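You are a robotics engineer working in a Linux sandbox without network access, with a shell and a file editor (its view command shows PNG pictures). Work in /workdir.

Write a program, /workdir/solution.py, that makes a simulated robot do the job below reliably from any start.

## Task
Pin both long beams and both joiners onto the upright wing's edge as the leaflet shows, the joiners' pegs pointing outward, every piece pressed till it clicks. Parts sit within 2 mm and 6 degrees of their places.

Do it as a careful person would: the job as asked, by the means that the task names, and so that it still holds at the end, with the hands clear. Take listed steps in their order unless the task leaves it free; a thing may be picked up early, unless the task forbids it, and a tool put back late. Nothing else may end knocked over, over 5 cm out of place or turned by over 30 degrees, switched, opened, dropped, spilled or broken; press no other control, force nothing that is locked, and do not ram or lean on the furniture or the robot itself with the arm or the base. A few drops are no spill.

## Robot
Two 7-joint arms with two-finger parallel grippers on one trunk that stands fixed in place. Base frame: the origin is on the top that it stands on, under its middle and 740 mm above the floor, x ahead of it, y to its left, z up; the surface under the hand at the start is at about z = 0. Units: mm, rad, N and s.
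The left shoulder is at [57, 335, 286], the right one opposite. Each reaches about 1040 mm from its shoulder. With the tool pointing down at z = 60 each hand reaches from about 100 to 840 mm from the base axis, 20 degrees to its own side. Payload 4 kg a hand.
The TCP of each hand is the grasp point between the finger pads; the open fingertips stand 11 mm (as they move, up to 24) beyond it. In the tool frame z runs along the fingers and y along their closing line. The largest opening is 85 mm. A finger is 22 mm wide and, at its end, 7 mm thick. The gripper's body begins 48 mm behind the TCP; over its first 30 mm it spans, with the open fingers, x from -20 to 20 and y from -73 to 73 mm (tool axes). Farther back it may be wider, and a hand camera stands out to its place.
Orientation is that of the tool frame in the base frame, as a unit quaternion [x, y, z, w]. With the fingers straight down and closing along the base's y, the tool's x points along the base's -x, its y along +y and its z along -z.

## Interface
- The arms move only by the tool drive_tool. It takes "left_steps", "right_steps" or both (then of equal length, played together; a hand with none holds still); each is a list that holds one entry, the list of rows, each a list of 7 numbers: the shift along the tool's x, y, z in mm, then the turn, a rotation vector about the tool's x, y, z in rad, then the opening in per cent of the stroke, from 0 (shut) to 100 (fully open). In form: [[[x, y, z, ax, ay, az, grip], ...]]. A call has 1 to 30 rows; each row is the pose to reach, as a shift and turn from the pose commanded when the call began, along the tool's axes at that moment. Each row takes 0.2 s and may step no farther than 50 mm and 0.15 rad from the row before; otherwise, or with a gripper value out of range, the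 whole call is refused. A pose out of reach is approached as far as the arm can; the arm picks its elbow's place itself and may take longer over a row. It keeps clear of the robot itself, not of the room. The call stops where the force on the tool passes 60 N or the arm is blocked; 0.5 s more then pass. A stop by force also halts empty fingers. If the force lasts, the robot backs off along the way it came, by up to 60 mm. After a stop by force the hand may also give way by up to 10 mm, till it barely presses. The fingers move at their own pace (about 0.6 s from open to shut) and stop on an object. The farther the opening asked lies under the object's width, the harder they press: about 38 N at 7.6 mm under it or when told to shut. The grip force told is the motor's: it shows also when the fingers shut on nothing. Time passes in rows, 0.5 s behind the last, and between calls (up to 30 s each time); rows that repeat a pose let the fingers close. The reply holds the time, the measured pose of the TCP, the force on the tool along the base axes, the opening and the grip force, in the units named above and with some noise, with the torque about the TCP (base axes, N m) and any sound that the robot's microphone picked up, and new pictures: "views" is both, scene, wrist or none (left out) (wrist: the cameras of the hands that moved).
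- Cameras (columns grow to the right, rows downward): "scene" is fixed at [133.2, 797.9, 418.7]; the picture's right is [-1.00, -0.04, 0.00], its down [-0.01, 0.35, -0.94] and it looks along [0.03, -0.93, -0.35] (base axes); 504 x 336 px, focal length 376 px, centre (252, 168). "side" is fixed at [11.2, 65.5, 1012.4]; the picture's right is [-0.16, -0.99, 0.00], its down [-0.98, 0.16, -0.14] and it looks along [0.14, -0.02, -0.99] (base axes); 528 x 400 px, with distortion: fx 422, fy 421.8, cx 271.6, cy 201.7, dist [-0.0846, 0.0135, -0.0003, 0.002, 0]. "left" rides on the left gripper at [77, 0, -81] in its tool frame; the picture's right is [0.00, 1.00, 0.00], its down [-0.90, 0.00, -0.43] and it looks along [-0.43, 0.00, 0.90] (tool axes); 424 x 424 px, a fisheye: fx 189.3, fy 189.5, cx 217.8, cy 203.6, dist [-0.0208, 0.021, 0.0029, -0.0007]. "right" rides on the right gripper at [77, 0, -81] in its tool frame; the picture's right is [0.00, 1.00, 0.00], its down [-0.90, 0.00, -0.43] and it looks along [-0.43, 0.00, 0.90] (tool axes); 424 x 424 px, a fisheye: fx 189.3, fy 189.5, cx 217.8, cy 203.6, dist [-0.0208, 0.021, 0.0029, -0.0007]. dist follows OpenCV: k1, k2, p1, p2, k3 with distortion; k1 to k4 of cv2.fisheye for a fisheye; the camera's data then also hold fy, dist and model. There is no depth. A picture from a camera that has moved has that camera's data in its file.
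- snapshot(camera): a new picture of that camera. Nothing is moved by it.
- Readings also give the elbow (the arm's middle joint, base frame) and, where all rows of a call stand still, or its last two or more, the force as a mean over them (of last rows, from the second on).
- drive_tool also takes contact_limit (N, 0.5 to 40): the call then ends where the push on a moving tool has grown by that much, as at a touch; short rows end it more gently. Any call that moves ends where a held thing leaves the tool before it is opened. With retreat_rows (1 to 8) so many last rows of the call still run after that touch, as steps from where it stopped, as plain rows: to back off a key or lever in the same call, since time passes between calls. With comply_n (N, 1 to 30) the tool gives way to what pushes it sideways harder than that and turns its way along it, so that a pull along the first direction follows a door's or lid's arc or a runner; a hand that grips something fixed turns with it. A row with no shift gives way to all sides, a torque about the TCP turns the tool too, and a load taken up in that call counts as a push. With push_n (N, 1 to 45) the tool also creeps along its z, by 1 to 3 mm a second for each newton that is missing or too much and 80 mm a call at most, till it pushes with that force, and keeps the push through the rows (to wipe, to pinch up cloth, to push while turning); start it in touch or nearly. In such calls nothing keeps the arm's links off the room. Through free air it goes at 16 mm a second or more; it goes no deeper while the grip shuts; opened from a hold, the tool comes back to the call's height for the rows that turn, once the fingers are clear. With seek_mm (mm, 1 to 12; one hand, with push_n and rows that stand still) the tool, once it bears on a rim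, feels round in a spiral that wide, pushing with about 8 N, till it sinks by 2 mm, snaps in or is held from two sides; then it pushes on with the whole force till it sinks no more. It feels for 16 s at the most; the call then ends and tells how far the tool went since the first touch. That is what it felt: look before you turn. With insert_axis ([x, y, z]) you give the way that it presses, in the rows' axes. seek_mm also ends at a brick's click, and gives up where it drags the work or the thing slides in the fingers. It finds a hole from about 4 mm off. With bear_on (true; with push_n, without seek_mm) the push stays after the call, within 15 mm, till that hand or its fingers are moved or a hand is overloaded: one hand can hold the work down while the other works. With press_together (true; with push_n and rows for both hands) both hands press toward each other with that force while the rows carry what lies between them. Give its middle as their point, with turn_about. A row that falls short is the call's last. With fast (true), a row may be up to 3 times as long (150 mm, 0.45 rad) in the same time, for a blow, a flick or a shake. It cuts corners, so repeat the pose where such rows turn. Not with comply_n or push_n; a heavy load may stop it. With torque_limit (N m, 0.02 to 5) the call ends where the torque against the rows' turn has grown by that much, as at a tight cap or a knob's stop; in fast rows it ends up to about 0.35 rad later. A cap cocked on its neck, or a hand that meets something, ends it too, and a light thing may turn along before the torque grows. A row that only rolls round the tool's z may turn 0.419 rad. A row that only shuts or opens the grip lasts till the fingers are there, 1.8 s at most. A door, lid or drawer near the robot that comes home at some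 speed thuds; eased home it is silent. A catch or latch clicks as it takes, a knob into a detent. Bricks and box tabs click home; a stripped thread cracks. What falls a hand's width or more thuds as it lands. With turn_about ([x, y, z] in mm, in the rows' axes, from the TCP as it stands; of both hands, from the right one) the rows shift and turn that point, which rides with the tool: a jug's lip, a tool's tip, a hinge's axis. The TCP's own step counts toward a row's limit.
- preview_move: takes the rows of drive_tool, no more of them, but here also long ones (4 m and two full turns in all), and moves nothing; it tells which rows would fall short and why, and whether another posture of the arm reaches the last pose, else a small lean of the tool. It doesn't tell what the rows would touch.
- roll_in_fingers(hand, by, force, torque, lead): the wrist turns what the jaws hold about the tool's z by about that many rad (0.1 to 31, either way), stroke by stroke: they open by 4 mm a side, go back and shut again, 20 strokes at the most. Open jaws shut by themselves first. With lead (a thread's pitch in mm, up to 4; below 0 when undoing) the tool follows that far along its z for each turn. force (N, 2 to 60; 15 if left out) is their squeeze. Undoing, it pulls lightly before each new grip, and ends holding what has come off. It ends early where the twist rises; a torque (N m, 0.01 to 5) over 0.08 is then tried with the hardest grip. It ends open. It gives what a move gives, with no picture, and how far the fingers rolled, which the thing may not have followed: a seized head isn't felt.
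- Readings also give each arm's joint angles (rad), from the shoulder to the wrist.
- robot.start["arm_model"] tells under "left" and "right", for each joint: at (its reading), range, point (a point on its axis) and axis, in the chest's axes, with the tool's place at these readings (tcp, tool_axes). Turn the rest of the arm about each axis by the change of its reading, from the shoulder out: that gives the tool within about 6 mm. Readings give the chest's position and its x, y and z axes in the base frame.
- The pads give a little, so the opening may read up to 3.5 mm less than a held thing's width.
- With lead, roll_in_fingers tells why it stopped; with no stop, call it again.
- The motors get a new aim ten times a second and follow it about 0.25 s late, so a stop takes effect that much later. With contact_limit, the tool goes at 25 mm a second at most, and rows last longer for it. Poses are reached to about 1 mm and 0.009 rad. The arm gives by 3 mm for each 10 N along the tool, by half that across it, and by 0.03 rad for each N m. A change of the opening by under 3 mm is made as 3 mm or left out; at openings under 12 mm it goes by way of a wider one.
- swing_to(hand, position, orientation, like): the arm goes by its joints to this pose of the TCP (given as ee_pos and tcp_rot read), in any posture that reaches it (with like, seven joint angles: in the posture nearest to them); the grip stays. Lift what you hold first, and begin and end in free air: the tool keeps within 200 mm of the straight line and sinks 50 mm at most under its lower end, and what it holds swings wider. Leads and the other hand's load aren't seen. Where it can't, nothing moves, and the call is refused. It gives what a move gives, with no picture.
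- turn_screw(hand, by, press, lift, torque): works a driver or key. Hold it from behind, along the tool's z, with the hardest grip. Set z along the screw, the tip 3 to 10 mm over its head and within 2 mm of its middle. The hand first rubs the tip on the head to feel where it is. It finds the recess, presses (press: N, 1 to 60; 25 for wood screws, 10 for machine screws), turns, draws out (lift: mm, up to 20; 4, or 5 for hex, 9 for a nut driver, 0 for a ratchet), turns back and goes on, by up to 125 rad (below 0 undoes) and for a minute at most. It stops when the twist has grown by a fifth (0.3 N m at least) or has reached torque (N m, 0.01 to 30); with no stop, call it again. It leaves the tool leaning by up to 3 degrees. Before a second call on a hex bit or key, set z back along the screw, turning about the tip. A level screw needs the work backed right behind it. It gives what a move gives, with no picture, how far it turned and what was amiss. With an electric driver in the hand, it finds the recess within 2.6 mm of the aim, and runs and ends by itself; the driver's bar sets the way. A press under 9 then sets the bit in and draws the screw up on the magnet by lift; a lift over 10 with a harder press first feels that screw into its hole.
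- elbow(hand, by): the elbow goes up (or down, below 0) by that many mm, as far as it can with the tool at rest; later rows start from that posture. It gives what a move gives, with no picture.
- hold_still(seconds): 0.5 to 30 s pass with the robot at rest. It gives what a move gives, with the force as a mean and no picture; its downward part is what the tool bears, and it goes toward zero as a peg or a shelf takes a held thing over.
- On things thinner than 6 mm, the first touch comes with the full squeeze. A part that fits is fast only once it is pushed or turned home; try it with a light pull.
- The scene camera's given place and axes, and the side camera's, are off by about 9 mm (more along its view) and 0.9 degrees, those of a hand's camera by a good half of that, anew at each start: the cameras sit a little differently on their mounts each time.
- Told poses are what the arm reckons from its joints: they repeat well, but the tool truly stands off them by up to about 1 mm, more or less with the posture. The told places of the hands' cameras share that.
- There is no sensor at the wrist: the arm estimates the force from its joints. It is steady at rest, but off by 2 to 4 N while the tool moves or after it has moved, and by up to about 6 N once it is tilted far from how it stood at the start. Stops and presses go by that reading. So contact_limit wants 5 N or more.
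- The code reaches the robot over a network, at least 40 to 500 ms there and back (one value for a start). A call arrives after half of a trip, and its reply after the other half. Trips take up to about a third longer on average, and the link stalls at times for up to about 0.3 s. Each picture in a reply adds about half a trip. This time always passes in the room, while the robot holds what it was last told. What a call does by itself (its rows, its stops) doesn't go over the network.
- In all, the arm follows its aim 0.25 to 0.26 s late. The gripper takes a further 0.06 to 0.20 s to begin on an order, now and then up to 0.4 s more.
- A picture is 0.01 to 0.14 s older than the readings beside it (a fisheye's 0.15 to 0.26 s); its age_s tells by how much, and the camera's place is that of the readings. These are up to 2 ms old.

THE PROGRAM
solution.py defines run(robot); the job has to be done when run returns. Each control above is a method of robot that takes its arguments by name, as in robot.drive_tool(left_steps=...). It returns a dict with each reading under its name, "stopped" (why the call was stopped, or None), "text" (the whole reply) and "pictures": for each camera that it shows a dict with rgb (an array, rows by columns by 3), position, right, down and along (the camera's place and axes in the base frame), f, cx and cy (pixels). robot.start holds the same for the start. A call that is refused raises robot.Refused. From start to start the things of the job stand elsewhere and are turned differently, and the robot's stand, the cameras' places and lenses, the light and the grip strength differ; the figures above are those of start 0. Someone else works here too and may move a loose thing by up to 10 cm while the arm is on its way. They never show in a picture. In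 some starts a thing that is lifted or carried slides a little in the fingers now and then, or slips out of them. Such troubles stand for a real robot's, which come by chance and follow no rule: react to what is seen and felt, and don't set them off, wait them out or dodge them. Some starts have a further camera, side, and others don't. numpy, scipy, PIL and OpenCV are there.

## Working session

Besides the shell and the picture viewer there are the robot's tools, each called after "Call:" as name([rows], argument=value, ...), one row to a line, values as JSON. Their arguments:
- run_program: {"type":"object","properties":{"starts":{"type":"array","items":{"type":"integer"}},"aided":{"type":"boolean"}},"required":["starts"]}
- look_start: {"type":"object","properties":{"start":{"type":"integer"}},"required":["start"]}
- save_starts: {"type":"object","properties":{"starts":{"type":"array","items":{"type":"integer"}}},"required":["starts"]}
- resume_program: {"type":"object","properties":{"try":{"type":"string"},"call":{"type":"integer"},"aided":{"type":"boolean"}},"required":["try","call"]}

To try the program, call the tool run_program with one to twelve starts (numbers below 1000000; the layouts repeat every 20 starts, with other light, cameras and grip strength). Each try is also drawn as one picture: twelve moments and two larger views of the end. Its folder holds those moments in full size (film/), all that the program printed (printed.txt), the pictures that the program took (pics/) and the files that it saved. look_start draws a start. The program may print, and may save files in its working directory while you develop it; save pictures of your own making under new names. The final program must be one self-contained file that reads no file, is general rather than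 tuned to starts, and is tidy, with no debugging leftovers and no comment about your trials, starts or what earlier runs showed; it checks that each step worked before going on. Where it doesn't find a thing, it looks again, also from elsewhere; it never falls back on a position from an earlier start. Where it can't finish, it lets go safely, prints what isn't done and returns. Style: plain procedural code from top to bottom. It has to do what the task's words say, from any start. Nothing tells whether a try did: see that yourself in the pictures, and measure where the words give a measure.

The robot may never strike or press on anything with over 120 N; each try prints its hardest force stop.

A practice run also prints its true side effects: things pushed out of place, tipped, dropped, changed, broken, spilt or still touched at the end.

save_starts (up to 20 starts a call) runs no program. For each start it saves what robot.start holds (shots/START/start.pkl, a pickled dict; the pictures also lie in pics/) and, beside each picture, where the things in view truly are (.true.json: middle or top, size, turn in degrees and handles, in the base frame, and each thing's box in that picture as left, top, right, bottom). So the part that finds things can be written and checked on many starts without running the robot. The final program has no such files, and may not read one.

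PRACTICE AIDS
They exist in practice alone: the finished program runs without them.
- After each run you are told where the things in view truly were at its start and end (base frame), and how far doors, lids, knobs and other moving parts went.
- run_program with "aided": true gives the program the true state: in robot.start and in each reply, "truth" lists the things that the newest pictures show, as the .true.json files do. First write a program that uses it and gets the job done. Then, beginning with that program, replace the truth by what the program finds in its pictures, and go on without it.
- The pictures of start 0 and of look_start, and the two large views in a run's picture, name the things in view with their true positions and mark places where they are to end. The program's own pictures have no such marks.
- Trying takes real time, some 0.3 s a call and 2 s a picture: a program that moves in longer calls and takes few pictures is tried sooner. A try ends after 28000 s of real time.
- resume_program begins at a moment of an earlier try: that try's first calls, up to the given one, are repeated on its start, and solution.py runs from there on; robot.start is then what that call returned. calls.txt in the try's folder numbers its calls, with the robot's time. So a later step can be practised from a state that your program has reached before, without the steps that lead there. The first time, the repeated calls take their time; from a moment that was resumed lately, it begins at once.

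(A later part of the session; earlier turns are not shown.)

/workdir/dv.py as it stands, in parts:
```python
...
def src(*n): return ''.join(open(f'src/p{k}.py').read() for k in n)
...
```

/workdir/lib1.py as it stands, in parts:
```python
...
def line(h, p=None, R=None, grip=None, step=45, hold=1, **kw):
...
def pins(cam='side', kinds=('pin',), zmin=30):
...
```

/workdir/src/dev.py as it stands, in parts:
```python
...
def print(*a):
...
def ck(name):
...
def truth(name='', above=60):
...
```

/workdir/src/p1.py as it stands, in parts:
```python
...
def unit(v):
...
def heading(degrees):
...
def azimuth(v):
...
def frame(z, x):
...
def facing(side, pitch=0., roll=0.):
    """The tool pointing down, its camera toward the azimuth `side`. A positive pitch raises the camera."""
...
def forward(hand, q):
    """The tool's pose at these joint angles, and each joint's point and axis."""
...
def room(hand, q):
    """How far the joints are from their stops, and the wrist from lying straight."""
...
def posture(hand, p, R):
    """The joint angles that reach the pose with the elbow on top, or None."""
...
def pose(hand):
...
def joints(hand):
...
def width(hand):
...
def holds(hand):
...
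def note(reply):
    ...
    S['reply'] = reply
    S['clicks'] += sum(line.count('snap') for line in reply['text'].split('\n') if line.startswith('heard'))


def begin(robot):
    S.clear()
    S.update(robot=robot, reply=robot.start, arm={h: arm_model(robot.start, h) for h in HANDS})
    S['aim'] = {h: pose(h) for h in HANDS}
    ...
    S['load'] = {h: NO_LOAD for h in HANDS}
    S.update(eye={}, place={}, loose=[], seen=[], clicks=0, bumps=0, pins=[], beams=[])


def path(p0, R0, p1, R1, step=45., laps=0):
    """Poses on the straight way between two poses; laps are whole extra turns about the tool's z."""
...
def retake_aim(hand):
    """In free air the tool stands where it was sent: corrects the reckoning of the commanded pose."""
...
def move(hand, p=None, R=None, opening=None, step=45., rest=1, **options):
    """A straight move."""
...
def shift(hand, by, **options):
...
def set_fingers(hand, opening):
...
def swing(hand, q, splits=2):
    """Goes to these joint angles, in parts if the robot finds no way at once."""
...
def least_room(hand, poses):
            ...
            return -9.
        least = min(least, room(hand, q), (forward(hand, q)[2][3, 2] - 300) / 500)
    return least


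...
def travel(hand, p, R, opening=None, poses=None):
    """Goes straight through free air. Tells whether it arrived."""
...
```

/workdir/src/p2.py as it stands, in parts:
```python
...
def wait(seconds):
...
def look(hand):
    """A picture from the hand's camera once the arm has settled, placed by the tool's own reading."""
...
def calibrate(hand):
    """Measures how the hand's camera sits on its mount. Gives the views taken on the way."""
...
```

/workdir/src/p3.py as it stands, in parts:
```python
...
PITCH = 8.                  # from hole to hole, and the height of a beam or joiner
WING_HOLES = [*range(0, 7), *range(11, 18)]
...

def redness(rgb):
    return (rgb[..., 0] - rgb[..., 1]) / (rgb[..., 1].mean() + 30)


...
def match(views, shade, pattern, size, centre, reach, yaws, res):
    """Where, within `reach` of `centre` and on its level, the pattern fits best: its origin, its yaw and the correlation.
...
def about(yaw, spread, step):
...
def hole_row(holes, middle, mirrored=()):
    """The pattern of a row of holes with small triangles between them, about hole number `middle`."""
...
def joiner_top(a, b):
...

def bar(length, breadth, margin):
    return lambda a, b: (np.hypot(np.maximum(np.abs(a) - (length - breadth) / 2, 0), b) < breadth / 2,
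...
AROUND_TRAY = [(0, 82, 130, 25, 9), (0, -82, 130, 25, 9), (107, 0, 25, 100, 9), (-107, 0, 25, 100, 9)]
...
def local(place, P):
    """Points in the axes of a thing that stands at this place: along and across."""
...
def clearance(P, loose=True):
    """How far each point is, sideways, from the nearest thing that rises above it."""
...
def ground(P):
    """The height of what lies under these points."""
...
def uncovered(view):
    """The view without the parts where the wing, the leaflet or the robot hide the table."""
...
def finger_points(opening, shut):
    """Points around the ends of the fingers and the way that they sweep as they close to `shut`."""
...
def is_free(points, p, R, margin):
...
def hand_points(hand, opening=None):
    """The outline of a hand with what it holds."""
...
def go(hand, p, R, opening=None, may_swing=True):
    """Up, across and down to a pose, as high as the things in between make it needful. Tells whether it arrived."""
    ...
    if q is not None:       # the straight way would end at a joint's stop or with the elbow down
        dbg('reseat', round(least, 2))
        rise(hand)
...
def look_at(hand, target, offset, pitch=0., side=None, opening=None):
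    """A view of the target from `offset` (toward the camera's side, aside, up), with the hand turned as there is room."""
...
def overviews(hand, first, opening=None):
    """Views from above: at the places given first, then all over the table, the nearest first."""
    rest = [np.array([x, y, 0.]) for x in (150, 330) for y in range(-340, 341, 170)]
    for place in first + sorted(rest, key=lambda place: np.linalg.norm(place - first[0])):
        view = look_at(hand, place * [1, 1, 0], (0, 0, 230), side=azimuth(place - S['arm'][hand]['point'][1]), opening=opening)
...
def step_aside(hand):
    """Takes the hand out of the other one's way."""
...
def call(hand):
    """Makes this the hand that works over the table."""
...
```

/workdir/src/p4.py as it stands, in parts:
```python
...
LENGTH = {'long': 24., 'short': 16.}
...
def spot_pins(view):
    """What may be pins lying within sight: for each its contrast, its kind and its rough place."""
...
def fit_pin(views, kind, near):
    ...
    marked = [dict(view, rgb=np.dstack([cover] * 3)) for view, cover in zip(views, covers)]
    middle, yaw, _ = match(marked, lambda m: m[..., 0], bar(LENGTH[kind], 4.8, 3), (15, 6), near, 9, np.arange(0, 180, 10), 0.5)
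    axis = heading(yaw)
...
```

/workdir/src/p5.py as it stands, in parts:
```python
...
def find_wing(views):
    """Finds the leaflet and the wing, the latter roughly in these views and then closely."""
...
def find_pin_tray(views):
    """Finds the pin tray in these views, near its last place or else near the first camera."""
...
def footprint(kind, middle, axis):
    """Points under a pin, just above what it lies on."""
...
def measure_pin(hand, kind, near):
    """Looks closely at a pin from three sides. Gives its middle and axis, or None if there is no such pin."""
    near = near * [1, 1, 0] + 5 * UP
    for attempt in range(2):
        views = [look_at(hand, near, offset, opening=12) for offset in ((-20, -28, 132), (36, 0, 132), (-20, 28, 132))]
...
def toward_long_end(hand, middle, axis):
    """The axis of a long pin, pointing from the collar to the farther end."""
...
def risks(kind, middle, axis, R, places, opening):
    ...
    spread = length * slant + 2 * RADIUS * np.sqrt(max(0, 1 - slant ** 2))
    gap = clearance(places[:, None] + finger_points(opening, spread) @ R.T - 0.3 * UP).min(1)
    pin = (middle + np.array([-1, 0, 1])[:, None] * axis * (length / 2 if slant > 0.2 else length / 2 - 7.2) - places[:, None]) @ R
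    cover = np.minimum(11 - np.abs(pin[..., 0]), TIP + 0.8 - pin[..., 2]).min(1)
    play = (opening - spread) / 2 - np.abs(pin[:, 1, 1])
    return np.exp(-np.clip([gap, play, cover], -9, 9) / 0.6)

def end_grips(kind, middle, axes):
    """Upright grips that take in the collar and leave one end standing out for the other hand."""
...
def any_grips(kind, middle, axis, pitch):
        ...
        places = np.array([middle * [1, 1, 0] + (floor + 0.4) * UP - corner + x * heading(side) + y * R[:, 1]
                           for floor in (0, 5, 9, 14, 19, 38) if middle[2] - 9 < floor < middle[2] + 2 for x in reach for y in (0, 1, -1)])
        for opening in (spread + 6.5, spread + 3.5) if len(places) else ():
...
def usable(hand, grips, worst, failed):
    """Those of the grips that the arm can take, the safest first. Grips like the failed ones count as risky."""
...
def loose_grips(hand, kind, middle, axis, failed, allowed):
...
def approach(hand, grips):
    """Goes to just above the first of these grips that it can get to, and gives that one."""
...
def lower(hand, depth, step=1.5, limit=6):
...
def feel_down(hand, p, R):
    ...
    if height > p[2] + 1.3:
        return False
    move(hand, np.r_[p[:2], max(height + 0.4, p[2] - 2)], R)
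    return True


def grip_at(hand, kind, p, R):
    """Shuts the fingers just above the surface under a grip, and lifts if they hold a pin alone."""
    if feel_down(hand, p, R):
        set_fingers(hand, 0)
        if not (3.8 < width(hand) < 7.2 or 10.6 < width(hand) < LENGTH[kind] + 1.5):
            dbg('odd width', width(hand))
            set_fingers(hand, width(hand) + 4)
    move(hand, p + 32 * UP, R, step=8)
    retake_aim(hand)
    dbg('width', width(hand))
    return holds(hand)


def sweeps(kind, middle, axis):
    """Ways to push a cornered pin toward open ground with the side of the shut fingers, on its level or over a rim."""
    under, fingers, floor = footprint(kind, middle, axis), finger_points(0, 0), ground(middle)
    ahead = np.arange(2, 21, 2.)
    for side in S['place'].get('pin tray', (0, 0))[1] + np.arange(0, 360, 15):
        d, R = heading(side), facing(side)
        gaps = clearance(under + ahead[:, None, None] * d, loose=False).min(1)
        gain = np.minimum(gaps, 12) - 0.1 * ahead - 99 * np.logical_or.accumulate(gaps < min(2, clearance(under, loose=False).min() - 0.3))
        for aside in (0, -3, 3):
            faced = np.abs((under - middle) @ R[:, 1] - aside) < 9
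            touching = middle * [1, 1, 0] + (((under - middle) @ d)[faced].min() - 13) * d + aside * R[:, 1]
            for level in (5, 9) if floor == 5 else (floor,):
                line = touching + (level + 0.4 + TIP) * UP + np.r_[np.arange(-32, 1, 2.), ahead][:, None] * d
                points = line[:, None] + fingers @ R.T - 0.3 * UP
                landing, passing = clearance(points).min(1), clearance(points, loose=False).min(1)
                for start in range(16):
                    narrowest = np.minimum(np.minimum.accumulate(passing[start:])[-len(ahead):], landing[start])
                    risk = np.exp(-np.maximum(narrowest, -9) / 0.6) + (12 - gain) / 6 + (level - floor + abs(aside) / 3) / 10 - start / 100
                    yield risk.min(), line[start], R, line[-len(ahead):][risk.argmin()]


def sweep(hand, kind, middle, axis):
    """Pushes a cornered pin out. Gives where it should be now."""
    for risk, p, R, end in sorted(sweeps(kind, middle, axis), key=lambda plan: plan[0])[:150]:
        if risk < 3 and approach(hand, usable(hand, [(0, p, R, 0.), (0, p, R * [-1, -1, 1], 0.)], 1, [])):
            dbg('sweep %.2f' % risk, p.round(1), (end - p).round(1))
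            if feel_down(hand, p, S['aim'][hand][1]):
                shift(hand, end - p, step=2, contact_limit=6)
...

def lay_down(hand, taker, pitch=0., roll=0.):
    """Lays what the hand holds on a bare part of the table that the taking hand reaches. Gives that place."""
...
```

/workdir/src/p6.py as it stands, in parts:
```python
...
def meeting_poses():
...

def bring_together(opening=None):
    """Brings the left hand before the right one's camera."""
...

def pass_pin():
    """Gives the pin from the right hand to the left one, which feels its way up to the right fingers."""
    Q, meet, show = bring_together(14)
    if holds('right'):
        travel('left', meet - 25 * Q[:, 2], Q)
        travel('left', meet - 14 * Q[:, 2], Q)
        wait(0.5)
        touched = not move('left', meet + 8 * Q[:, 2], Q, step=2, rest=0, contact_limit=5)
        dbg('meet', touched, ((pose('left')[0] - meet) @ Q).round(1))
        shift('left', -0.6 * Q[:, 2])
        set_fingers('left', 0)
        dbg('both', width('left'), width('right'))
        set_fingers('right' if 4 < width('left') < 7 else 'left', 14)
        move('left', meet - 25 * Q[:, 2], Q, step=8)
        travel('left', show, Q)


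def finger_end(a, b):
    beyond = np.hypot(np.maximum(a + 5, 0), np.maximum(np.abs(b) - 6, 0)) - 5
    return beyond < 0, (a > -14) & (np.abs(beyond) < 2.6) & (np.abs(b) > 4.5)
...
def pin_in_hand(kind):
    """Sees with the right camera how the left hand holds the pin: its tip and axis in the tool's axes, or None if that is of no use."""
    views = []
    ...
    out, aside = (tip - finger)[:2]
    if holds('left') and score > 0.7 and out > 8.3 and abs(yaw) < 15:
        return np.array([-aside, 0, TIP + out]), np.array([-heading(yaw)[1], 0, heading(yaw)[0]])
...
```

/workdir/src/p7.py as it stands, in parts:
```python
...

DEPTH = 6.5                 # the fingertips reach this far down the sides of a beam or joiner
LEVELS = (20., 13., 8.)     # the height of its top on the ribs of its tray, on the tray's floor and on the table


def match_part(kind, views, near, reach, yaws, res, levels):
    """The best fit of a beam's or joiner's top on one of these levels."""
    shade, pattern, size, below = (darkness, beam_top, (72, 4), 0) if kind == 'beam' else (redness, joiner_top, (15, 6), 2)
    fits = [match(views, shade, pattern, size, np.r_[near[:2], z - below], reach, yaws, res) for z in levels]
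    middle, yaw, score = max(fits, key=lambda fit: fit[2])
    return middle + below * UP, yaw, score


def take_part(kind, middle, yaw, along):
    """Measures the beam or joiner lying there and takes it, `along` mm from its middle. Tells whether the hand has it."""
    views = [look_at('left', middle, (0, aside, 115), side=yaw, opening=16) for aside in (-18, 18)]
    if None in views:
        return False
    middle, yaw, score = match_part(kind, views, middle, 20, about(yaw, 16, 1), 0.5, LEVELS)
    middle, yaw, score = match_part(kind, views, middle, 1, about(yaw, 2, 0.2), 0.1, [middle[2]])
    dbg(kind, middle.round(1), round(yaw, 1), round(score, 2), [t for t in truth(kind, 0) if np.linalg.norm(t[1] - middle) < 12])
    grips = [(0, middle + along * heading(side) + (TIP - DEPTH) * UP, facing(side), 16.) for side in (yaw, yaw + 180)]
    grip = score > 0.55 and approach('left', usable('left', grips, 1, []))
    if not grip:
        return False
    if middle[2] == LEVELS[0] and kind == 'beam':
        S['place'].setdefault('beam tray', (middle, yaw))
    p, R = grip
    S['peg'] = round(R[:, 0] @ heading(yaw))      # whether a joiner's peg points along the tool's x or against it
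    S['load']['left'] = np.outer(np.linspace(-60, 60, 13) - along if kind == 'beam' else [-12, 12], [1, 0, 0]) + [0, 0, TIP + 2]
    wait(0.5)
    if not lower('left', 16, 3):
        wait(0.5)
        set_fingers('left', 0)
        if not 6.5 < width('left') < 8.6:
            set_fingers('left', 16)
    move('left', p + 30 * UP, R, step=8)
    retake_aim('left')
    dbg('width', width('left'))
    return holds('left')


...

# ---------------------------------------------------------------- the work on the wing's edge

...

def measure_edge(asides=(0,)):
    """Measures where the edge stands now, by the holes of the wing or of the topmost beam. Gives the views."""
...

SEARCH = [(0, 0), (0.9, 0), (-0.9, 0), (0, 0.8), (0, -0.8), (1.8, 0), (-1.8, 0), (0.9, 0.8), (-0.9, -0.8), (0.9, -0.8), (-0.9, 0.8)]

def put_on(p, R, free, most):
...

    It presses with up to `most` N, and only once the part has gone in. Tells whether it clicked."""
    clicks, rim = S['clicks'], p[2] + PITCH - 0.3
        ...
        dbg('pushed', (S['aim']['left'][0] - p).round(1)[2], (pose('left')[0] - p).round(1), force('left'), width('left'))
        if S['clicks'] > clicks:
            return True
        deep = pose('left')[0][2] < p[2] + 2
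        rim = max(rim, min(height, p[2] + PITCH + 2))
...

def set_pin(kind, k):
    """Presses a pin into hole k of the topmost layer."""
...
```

View /workdir/tmp/a.png

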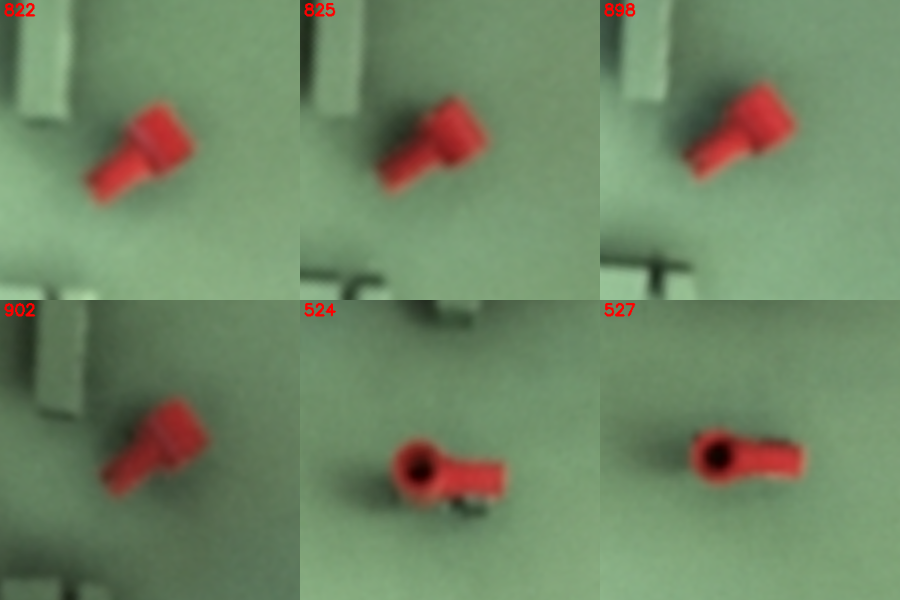

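```bash
cd /workdir && python - <<'E'
from tmp.ed import *
sub('src/p1.py',"""    S['clicks'] += sum(line.count('snap') for line in reply['text'].split('\\n') if line.startswith('heard'))
""","""    S['clicks'] += sum(line.count('snap') for line in reply['text'].split('\\n') if line.startswith('heard'))
    if 'left the tool' in (reply['stopped'] or ''):
        S['aim'] = {hand: pose(hand) for hand in HANDS}
        raise Trouble('a part has slipped from the fingers')
""")
sub('src/p1.py',"clicks=0, bumps=0, pins=[], beams=[])","clicks=0, bumps=0, attempt=0, done=[])")
sub('src/p1.py',"""        least = min(least, room(hand, q), (forward(hand, q)[2][3, 2] - 300) / 500)
""","""        least = min(least, room(hand, q), (forward(hand, q)[2][3, 2] - 300) / 500)
        dbg_room(hand, q, least)
""")
sub('src/p3.py',"dbg('reseat', round(least, 2))","dbg('reseat', round(least, 2), joints(hand).round(1), q.round(1), holds(hand))")
sub('src/p1.py',"        dbg_room(hand, q, least)\n","")
sub('src/p3.py',"    rest = [np.array([x, y, 0.]) for x in (150, 330) for y in range(-340, 341, 170)]\n",
"    rest = [np.array([x, y, 0.]) for x, reach in ((150, 170), (330, 340)) for y in range(-reach, reach + 1, 170)]\n    rest += [np.array([260., y, 0]) for y in (-420, 420)]\n")

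sub('src/p5.py',"gap = clearance(places[:, None] + finger_points(opening, spread) @ R.T - 0.3 * UP).min(1)",
 "gap = clearance(places[:, None] + finger_points(opening, spread * (slant > 0.93)) @ R.T - 0.3 * UP).min(1)")
sub('src/p5.py',"TIP + 0.8 - pin[..., 2]).min(1)","2 * (TIP - 0.6 - pin[..., 2])).min(1)")
sub('src/p5.py',"    return np.exp(-np.clip([gap, play, cover], -9, 9) / 0.6)","    return np.exp(-np.clip([gap - 9 * (gap < -0.2), play, cover], -9, 9) / 0.6)")
sub('src/p5.py',"if middle[2] - 9 < floor < middle[2] + 2 for","if middle[2] - 9 < floor < middle[2] - 1 for")
cut('src/p5.py','def grip_at','def lay_down','''def grip_at(hand, kind, p, R):
    """Shuts the fingers just above the surface under a grip, and lifts if they hold a pin alone."""
    if feel_down(hand, p, R):
        if clearance(p + finger_points(width(hand), 0) @ R.T, loose=False).min() < -0.2:
            set_fingers(hand, LENGTH[kind] - 3.5)       # a grip on the ends, past a wall that must not be pinched
            if width(hand) > LENGTH[kind] - 1.8:
                set_fingers(hand, 0)
        else:
            set_fingers(hand, 0)
        if holds(hand) and not (3.8 < width(hand) < 7.2 or 10.6 < width(hand) < LENGTH[kind] + 1.5):
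            dbg('odd width', width(hand))
            set_fingers(hand, width(hand) + 3)
    move(hand, p + 32 * UP, R, step=8)
    retake_aim(hand)
    dbg('width', width(hand))
    return holds(hand)


def sweeps(kind, middle, axis):
    """Ways to push a cornered pin to where the fingers have room, with the side or the edge of the shut fingertips."""
    under, fingers, yaw = footprint(kind, middle, axis), finger_points(0, 0), S['place'].get('pin tray', (0, 0))[1]
    spans = np.array([np.outer(np.arange(-12, 13, 6), heading(yaw + turned)) for turned in (0, 90)])
    ahead, heights = np.arange(2, 31, 2.), np.arange(0.4, 4.5, 0.5)
    for side in yaw + np.arange(0, 360, 15):
        d, across = heading(side), heading(side + 90)
        track = under[6] + ahead[:, None] * d
        blocked = np.logical_or.accumulate(clearance(track, loose=False) < min(4, clearance(under[6], loose=False) - 0.3))
        cramped = 13 - np.minimum(clearance(track[:, None, None] + spans, loose=False).min(2).max(1), 13)
        outcome = cramped / 5 + ahead / 100 + 99 * (blocked | (ahead < 10))
        for R in facing(side), facing(side, -20):
            for aside in (0, -3, 3, -6, 6):
                faced = np.abs((under - middle) @ across - aside) < 9
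                edge = under[6] - UP + (((under - middle) @ d)[faced].min() - 4) * d + aside * across
                starts = edge - R @ [11, 0, TIP] + heights[:, None] * UP
                landing = np.exp(-np.maximum(clearance(starts[:, None] + fingers @ R.T - 0.3 * UP).min(1), -9) / 0.6) + (heights / 3.5) ** 2
                p = starts[landing.argmin()]
                passing = np.minimum.accumulate(clearance(p + ahead[:, None, None] * d + fingers @ R.T - 0.3 * UP, loose=False).min(1))
                risk = landing.min() + np.exp(-np.maximum(passing, -9) / 0.6) + outcome + abs(aside) / 30 + abs(R[2, 0]) / 3
                yield risk.min(), p, R, ahead[risk.argmin()] * d


def sweep(hand, kind, middle, axis, tried):
    """Pushes a cornered pin out, if possible not the way tried before. Gives the push."""
    plans = [(risk + sum(np.exp(8 * (unit(push) @ unit(other) - 1)) for other in tried), p, R, push) for risk, p, R, push in sweeps(kind, middle, axis)]
    for risk, p, R, push in sorted(plans, key=lambda plan: plan[0]):
        if risk < 5 and approach(hand, usable(hand, [(0, p, R, 0.), (0, p, R * [-1, -1, 1], 0.)], 1, [])):
            dbg('sweep %.2f' % risk, p.round(1), push.round(1))
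            if feel_down(hand, p, S['aim'][hand][1]):
                shift(hand, push, step=1.5, contact_limit=6)
            shift(hand, 30 * UP, step=6)
            retake_aim(hand)
            return push
    return None


''')
cut('src/p5.py','def lay_down',None,'''def lay_down(hand, taker, pitch=0., roll=0., above=1.2):
    """Lays what the hand holds on a bare part of the table, where and as the taking hand can grip it. Gives that place."""
    here, side = pose(hand)[0], azimuth(pose(hand)[1][:, 0])
    spots = np.array([(x, y, 1.) for x in range(120, 480, 15) for y in range(-420, 421, 15)])
    shoulder = S['arm'][taker]['point'][1]
    merit = np.minimum(np.minimum(clearance(spots), clearance(spots + 85 * UP) - 60), 60)
    merit -= 0.04 * np.linalg.norm(spots - here, axis=1) + 99 * (np.abs(np.linalg.norm((spots - shoulder)[:, :2], axis=1) - 510) > 125)
    for place in S['seen']:
        merit -= np.maximum(0, 50 - np.linalg.norm(spots - place, axis=1))
    if 'beam tray' in S['place']:
        merit -= np.maximum(0, 230 - np.linalg.norm(spots - S['place']['beam tray'][0], axis=1))
    for spot in spots[np.argsort(-merit)[:300:3]]:
        for turned in side + np.array(sorted(range(-160, 181, 20), key=abs)):
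            R = facing(turned, pitch, roll)
            p = spot - R @ [0, 0, TIP] + UP * (11 * abs(R[2, 0]) + 11 * abs(R[2, 1]) - 1)
            crosswise = abs(np.sin(np.radians(turned + 90 * (width(hand) > 10) - azimuth(spot - shoulder))))
            if (crosswise > 0.5 and is_free(hand_points(hand, 20), p + 9 * UP, R, 6) and posture(hand, p, R) is not None
                    and go(hand, p + 40 * UP, R)):
                wait(0.5)
                if not lower(hand, 20, 5):
                    lower(hand, 27)
                move(hand, np.r_[p[:2], pose(hand)[0][2] + above])
                set_fingers(hand, width(hand) + 6)
                move(hand, p + 50 * UP, step=8)
                retake_aim(hand)
                S['load'][hand], S['laid'] = NO_LOAD, spot
                dbg('laid', spot)
                return spot
    raise Trouble('there is no room to lay a part down')


def take_pin(kind, near):
    """Takes the pin lying there by the end that is to go in, first moving it to where that can be done."""
    failed, pushes, boldness = [], [], 0
    for attempt in range(12):
        pin = measure_pin('right', kind, near)
        if pin is None:
            break
        near, axis = pin
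        axes = [axis, -axis]
        if kind == 'long' and any(usable('right', end_grips(kind, near, axes), 0.3, failed)):
            axes = [toward_long_end('right', near, axis)]
        final = approach('right', usable('right', end_grips(kind, near, axes), 0.3, failed))
        grip = final or approach('right', loose_grips('right', kind, near, axis, failed, 1.5 + boldness))
        if grip is None:
            push = sweep('right', kind, near, axis, pushes)
            if push is None and boldness > 20:
                break
            if push is None:
                boldness = 30
            else:
                near, pushes, boldness = near + 0.7 * push, pushes + [push], boldness + 0.6
        S['loose'] = []
        if grip is None or not grip_at('right', kind, *grip):
            failed = failed + [grip[1]] if grip else []
            if 'pin tray' in S['place']:
                find_pin_tray([look_at('right', S['place']['pin tray'][0], (0, 0, 150), opening=12) or look('right')])
        elif final and (kind == 'short' or width('right') > 5.4):
            return True
        else:
            along = grip[1].T @ axis
            pitch = np.degrees(np.arctan(along[2] / along[0]) if abs(axis[2]) > 0.2 and abs(along[1]) < 0.5 else np.arcsin(grip[1][2, 0]))
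            near, failed = lay_down('right', 'right', np.clip(pitch, -40, 40)), []
    return False


def fetch_pin(kind):
    """Looks for a pin of this kind until the right hand has one."""
    call('right')
    wing = S['place']['wing']
    middle = S['place']['pin tray'][0] if 'pin tray' in S['place'] else wing[0] - 240 * heading(wing[1])
    tried = []
    for view in overviews('right', [middle + offset for offset in ([0, 0, 0], [70, -50, 0], [-50, -50, 0], [20, 70, 0])], 12):
        if np.linalg.norm((view['p'] - middle)[:2]) < 5 or 'pin tray' not in S['place']:
            find_pin_tray([view])
        spots = sorted(spot_pins(view), key=lambda spot: -spot[0])
        S['seen'] = [place for _, _, place in spots]
        for contrast, sort, place in spots:
            if sort == kind and contrast > 0.52 - 0.06 * (S['attempt'] % 2) and all(np.linalg.norm(place - other) > 8 for other in tried):
                tried.append(place)
                if take_pin(kind, place):
                    return
                break
    raise Trouble('no %s pin is to be found' % kind)
''')
sub('src/p5.py',"match(marked" if False else "    near = near * [1, 1, 0] + 5 * UP\n","    near, S['loose'] = near * [1, 1, 0] + 5 * UP, []\n")
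sub('src/p4.py',"(15, 6), near, 9,","(15, 6), near, 9,")
sub('src/p3.py',"""def bar(length""","""def joiner_side(a, b):
    return (np.abs(a) < 3.7) & (np.abs(b) < 4) | (a > 0) & (a < 12) & (np.abs(b) < 2.4), joiner_top(a, b)[1]


def bar(length""")
sub('src/p3.py',"""def redness(rgb):""","""def paleness(rgb):
    return 0.4 * np.log(rgb.min(-1) + 25)


def redness(rgb):""")

cut('src/p7.py','DEPTH = 6.5','# ---------------------------------------------------------------- the work on','''DEPTH = 6.5                 # the fingertips reach this far down the sides of a beam or joiner
LEVELS = (20., 12.5, 8.)    # the height of its top on the ribs of its tray, on the tray's floor and on the table
LOOKS = {                   # as it stands and on its side: the shade, the pattern, its size, its depth under the top
    ('beam', True): (darkness, beam_top, (72, 4), 0), ('beam', False): (paleness, bar(119, 7.8, 4), (64, 8), 1),
    ('joiner', True): (redness, joiner_top, (15, 6), 2), ('joiner', False): (redness, joiner_side, (15, 6), 3)}


def match_part(kind, views, near, reach, yaws, res, levels=LEVELS, stances=(True, False)):
    """The best fit of a beam or joiner: the middle of its top, its yaw, the score, and whether its holes point up."""
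    fits = []
    for upright in stances:
        shade, pattern, size, below = LOOKS[kind, upright]
        for z in levels:
            middle, yaw, score = match(views, shade, pattern, size, np.r_[near[:2], z - below], reach, yaws, res)
            fits.append((middle + below * UP, yaw, score, upright))
    dbg('fits', [round(float(fit[2]), 2) for fit in fits])
    return max(fits, key=lambda fit: fit[2])


def take_part(hand, kind, near, yaw, along):
    """Measures the beam or joiner lying there and takes it, `along` mm from its middle. Tells whether the hand has it.

    One that lies on its side, or that only the right hand reaches, is laid down anew."""
    views = [look_at(hand, np.r_[near[:2], LEVELS[0]], (0, aside, 115), side=yaw, opening=16) for aside in (-18, 18)]
    if None in views:
        return False
    middle, yaw, score, upright = match_part(kind, views, near, 20, about(yaw, 16, 1), 0.5)
    middle, yaw, score, upright = match_part(kind, views, middle, 1, about(yaw, 2, 0.2), 0.1, [middle[2]], [upright])
    dbg(kind, middle.round(1), round(yaw, 1), round(score, 2), upright, [t for t in truth(kind, 0) if np.linalg.norm(t[1] - middle) < 12])
    if kind == 'joiner' and not upright:        # by its ends, near the fingers' rear corners
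        sides, centre, along, opening = (yaw + 90, yaw - 90), middle + 4.2 * heading(yaw), 7.5, 23.
    else:
        sides, centre, along, opening = (yaw, yaw + 180), middle, along * upright, 16.
    grips = [(0, centre + along * heading(side) + (TIP - DEPTH) * UP, facing(side), opening) for side in sides]
    grip = score > 0.6 and approach(hand, usable(hand, grips, 1, []))
    if not grip:
        return False
    if middle[2] == LEVELS[0] and kind == 'beam':
        S['place'].setdefault('beam tray', (middle, yaw))
    p, R = grip
    S['peg'] = round(R[:, 0] @ heading(yaw))      # whether a joiner's peg points along the tool's x or against it
    S['load'][hand] = np.outer(np.linspace(-60, 60, 13) - along if kind == 'beam' else [-12, 12], [1, 0, 0]) + [0, 0, TIP + 2]
    wait(0.5)
    if lower(hand, 16, 3):
        move(hand, np.r_[p[:2], pose(hand)[0][2] + 1])
    if pose(hand)[0][2] < p[2] + 4:
        wait(0.5)
        set_fingers(hand, 0)
        if abs(width(hand) - (opening - 8)) > 1.6:
            set_fingers(hand, opening)
    move(hand, p + 30 * UP, R, step=8)
    retake_aim(hand)
    dbg('width', width(hand))
    if holds(hand) and not upright and kind == 'joiner':
        lay_down(hand, 'left', pitch=58)
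    elif holds(hand) and not upright:
        lay_down(hand, 'left', roll=40, above=8 + 5 * (S['attempt'] % 4))
    elif holds(hand) and hand == 'right':
        lay_down(hand, 'left')
    return holds(hand)


def fetch_part(kind, along):
    """Looks for a beam or joiner until the left hand has one."""
    wing = S['place']['wing']
    middle = wing[0] + 260 * heading(wing[1])
    first = [middle + offset for offset in ([20, 0, 0], [20, 50, 0], [70, 0, 0])]
    yaws = about(-90, 90, 1.5) if kind == 'beam' else about(-90, 180, 10)
    for hand in HANDS:
        call(hand)
        for view in overviews(hand, first, 16):
            stances = (True, False) if S['attempt'] else (True,)
            place, yaw, score, _ = match_part(kind, [uncovered(view)], view['p'], 130, yaws, 1., stances=stances)
            dbg('rough', place.round(1), yaw, round(score, 2))
            S['laid'] = None
            if score > 0.5 and take_part(hand, kind, place, yaw, along):
                return
            if S['laid'] is not None:
                raise Trouble('the %s does not come to lie right' % kind)
        if not S['attempt']:
            break
    raise Trouble('no %s is to be found' % kind)


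''')
cut('src/p7.py','def measure_edge','SEARCH =','''def holes_of(*kinds):
    """The holes where the pieces of these kinds have been set."""
    return [k for _, kind, k, _ in S['done'] if kind in kinds]


def measure_edge():
    """Measures where the edge stands now, by the holes of the wing or of the topmost beam."""
    call('left')
    level = len(holes_of('beam'))
    k = holes_of('beam')[-1] if level else 8.5
    pattern = beam_top if level else hole_row([k for k in WING_HOLES if k not in holes_of('long', 'short')], 8.5, range(7))
    for higher in (0, 0, 50, 0):
        before, yaw = hole(k, level), S['place']['wing'][1]
        views = [look_at('left', hole(k + more, level), (0, 0, 146 + higher), side=yaw) for more in (5, -5)]
        if None in views:
            break
        near = match(views, darkness, pattern, (73, 4), before, 5, about(yaw, 2, 0.5), 0.5)
        far = match(views, darkness, pattern, (73, 4), before, 110, about(yaw, 20, 1), 0.5)
        middle, yaw, score = far if far[2] > near[2] + 0.05 else near
        middle, yaw, score = match(views, darkness, pattern, (73, 4), middle, 1, about(yaw, 0.8, 0.1), 0.1)
        dbg('edge', (middle - before).round(1), (middle - (k - 8.5) * PITCH * heading(yaw)).round(1), round(yaw, 1), round(score, 2), round(near[2], 2), round(far[2], 2))
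        if score > 0.42:
            S['place']['wing'] = middle - (k - 8.5) * PITCH * heading(yaw) - level * PITCH * UP, yaw
            if np.linalg.norm(middle - before) < 6:
                return
    raise Trouble('the edge of the wing is not to be found')


''')
sub('src/p7.py',"It presses with up to `most` N, and only once the part has gone in. Tells whether it clicked.","It presses with up to `most` N, only once the part has gone in, and until it clicks.")
sub('src/p7.py',"""        if S['clicks'] > clicks:
            return True
        deep""","""        if S['clicks'] > clicks:
            return
        deep""")
sub('src/p7.py',"""            break
    return False
""","""            break
    raise Trouble('a part does not click')
""")
cut('src/p7.py','def set_pin',None,'''def set_pin(kind, k, level):
    """Presses a pin into hole k over so many beams."""
    fetch_pin(kind)
    pass_pin()
    tip, axis = pin_in_hand(kind)
    S['load']['left'] = tip[None]
    measure_edge()
    R = facing(S['place']['wing'][1]) @ frame(axis, np.array([1., 0, 0])).T
    put_on(hole(k, level - 1) - R @ tip, R, 8, 18)


def set_beam(kind, k, level):
    """Presses a beam onto the pins with its middle over hole k, the lower one held between its first two pins."""
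    gripped = k if level else k - 3
    measure_edge()
    fetch_part(kind, (gripped - k) * PITCH)
    put_on(hole(gripped, level + 1) + (TIP - DEPTH) * UP, facing(S['place']['wing'][1]), 16 - 8 * level, 30)


def set_joiner(kind, k, level):
    """Presses a joiner onto the pin in hole k, its peg pointing away from the wing's middle."""
    measure_edge()
    fetch_part(kind, 0)
    R = facing(S['place']['wing'][1] + 90 - 90 * np.sign(k - 8.5) * S['peg'])
    put_on(hole(k, level + 1) + (TIP - DEPTH) * UP, R, 16 - 8 * level, 24)
''')
cut('src/p6.py','def bring_together','def finger_end','''def pass_pin():
    """Gives the pin from the right hand to the left one, which feels its way up to the right fingers."""
    p, R, Q, meet, show = meeting_poses()
    if not (go('right', p, R) and swing('left', posture('left', show + 160 * UP, Q)) and travel('left', show, Q, 14)
            and travel('left', meet - 25 * Q[:, 2], Q) and travel('left', meet - 14 * Q[:, 2], Q)):
        raise Trouble('the hands cannot get together')
    wait(0.5)
    move('left', meet + 8 * Q[:, 2], Q, step=2, rest=0, contact_limit=5)
    dbg('meet', ((pose('left')[0] - meet) @ Q).round(1))
    shift('left', -0.6 * Q[:, 2])
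    set_fingers('left', 0)
    dbg('both', width('left'), width('right'))
    set_fingers('right' if 4 < width('left') < 7 else 'left', 14)
    move('left', meet - 25 * Q[:, 2], Q, step=8)
    if not (travel('left', show, Q) and holds('left')):
        raise Trouble('the left hand does not get the pin')


''')
sub('src/p6.py',"its tip and axis in the tool's axes, or None if that is of no use.","its tip and axis in the tool's axes.")
cut('src/p6.py',"    if holds('left') and score > 0.7",None,'''    if not (holds('left') and score > 0.7 and out > 8.3 and abs(yaw) < 15):
        raise Trouble('the pin sits badly in the left hand')
    return np.array([-aside, 0, TIP + out]), np.array([-heading(yaw)[1], 0, heading(yaw)[0]])
''')
E
cat > src/p8.py <<'E'


# ---------------------------------------------------------------- the job

LEAFLET = [     # each piece: its name, its kind, its hole counted from the wing's left end, the beams under it
    ('the left long pin', 'long', 0, 0),
    ('the right long pin', 'long', 17, 0),
    ('the short pin left of the notch', 'short', 6, 0),
    ('the short pin right of the notch', 'short', 11, 0),
    ('the lower beam', 'beam', 7, 0),
    ('the right joiner', 'joiner', 17, 0),
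    ('the left short pin in the lower beam', 'short', 3, 1),
    ('the right short pin in the lower beam', 'short', 14, 1),
    ('the upper beam', 'beam', 10, 1),
    ('the left joiner', 'joiner', 0, 1)]
SETTERS = {'long': set_pin, 'short': set_pin, 'beam': set_beam, 'joiner': set_joiner}


def get_ready():
    """Measures both hand cameras and finds the wing."""
    for hand in HANDS:
        move(hand, np.r_[pose(hand)[0][:2], 400])
    if not (swing('right', PARK) and swing('left', READY + [0, 0, 0, 0, 0, 0, 1.5])):
        raise Trouble('the arms cannot get ready')
    find_wing(calibrate('left'))
    call('right')
    calibrate('right')


def empty_hands(kind):
    """Lays a part of this kind down if a hand still holds one."""
    S['loose'] = []
    if holds('left') and holds('right'):
        set_fingers('left', 14)
    for hand in filter(holds, HANDS):
        call(hand)
        lay_down(hand, 'right' if kind in LENGTH else 'left', 35 * (kind in LENGTH and hand == 'left'))


def fit(kind, k, level):
    """Sets one piece, beginning anew when something goes wrong, until it has clicked."""
    clicks = S['clicks']
    for S['attempt'] in range(10):
        try:
            empty_hands(kind)
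            SETTERS[kind](kind, k, level)
        except Trouble as trouble:
            reason = trouble
            dbg('TROUBLE', trouble)
        if S['clicks'] > clicks:
            return let_go()
    raise reason


def run(robot):
    begin(robot)
    try:
        get_ready()
        for piece in LEAFLET:
            ck('===== %s' % piece[0])
            fit(*piece[1:])
            S['done'].append(piece)
        print('All ten pieces have clicked home.')
    except (Trouble, robot.Refused) as trouble:
        print('Stopped, since %s. Not done: %s.' % (trouble, ', '.join(piece[0] for piece in LEAFLET[len(S['done']):])))
    try:
        if 'wing' in S['place']:
            empty_hands(LEAFLET[min(len(S['done']), 9)][1])
            for hand in HANDS:
                step_aside(hand)
    except (Trouble, robot.Refused) as trouble:
        print('The hands are not clear, since %s.' % trouble)
E
cat > tmp/sw.py <<'E'
import sys; sys.path.insert(0,'.')
from dv import *
exec(src(0,1,2,3,4,5,6))
def dbg(*a): LAST[:]=a
LAST=[]
d,n=pickle.load(open('runs/033_start18/ck_282.pkl','rb')); S.update(d)
o,yaw=S['place']['pin tray']
L=lambda P:np.round(local(S['place']['pin tray'],P))
for kind,a,b,th in (('long',65,-42,53),('long',69,-52,4),('long',62,-31,14),('long',73,-22,103),('short',72,-20,155),('short',67,28,141),('short',71,-16,56),('short',67,-14,170),('short',72,-48,89),('short',76,-51,135),('short',-48,-63,167),('long',73,42,100),('short',73,29,13)):
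    m=o*[1,1,0]+a*heading(yaw)+b*heading(yaw+90); m[2]=ground(m)+2.8; ax=heading(yaw+th)
    S['loose']=[(S['place']['pin tray'],AROUND_TRAY)] if ground(m)==5 else []
    LAST[:]=['none']; t0=time.time()
    next(loose_grips('right',kind,m,ax,[],30),None)
    print(kind,a,b,th,LAST[0],'%.1fs'%(time.time()-t0),end='   | ')
    for risk,p,R,push in sorted(sweeps(kind,m,ax),key=lambda a:a[0]):
        if any(usable('right',[(0,p,R,0.),(0,p,R*[-1,-1,1],0.)],1,[])):
            e=p+R@[11,0,TIP]
            print('sweep %.2f'%risk,L(e),'z %.1f pitch %.0f'%(e[2],np.degrees(np.arcsin(R[2,0]))),'push',L(o+push)); break
E
python tmp/sw.py
```

```text
long 65 -42 53 none 1.7s   | sweep 0.45 [ 73. -45.] z 5.9 pitch -20 push [-10.   0.]
long 69 -52 4 none 1.7s   | sweep 1.74 [ 81. -59.] z 9.4 pitch 0 push [-14.   8.]
long 62 -31 14 none 1.8s   | sweep 3.10 [ 78. -30.] z 8.4 pitch -20 push [-10.  -3.]
long 73 -22 103 grip risk 0.16 side 86 pitch 0 open 31 0.6s   | sweep 1.03 [70. -6.] z 5.4 pitch 0 push [ -0. -10.]
short 72 -20 155 none 1.8s   | sweep 2.12 [ 82. -26.] z 9.4 pitch 0 push [-15.  26.]
short 67 28 141 grip risk 9.29 side -66 pitch 20 open 20 1.7s   | sweep 4.16 [73. 34.] z 5.9 pitch 0 push [ -0. -28.]
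short 71 -16 56 grip risk 6.30 side 79 pitch -20 open 23 1.8s   | sweep 1.01 [71. -5.] z 5.4 pitch 0 push [ -0. -10.]
short 67 -14 170 grip risk 1.68 side 83 pitch -20 open 14 1.8s   | sweep 1.70 [71. -7.] z 5.9 pitch 0 push [  3. -12.]
short 72 -48 89 none 1.8s   | sweep 1.41 [ 78. -46.] z 8.4 pitch -20 push [-15.   4.]
short 76 -51 135 none 1.7s   | sweep 1.86 [ 87. -54.] z 9.4 pitch 0 push [-27.   7.]
short -48 -63 167 grip risk 1.06 side 173 pitch 0 open 23 0.8s   | sweep 5.56 [-36. -69.] z 2.4 pitch 0 push [-10.   0.]
long 73 42 100 none 1.7s   | sweep 1.17 [78. 45.] z 7.9 pitch -20 push [-16.   0.]
short 73 29 13 grip risk 0.35 side -84 pitch 40 open 11 1.7s   | sweep 2.18 [83. 27.] z 9.4 pitch 0 push [-16.  16.]
```

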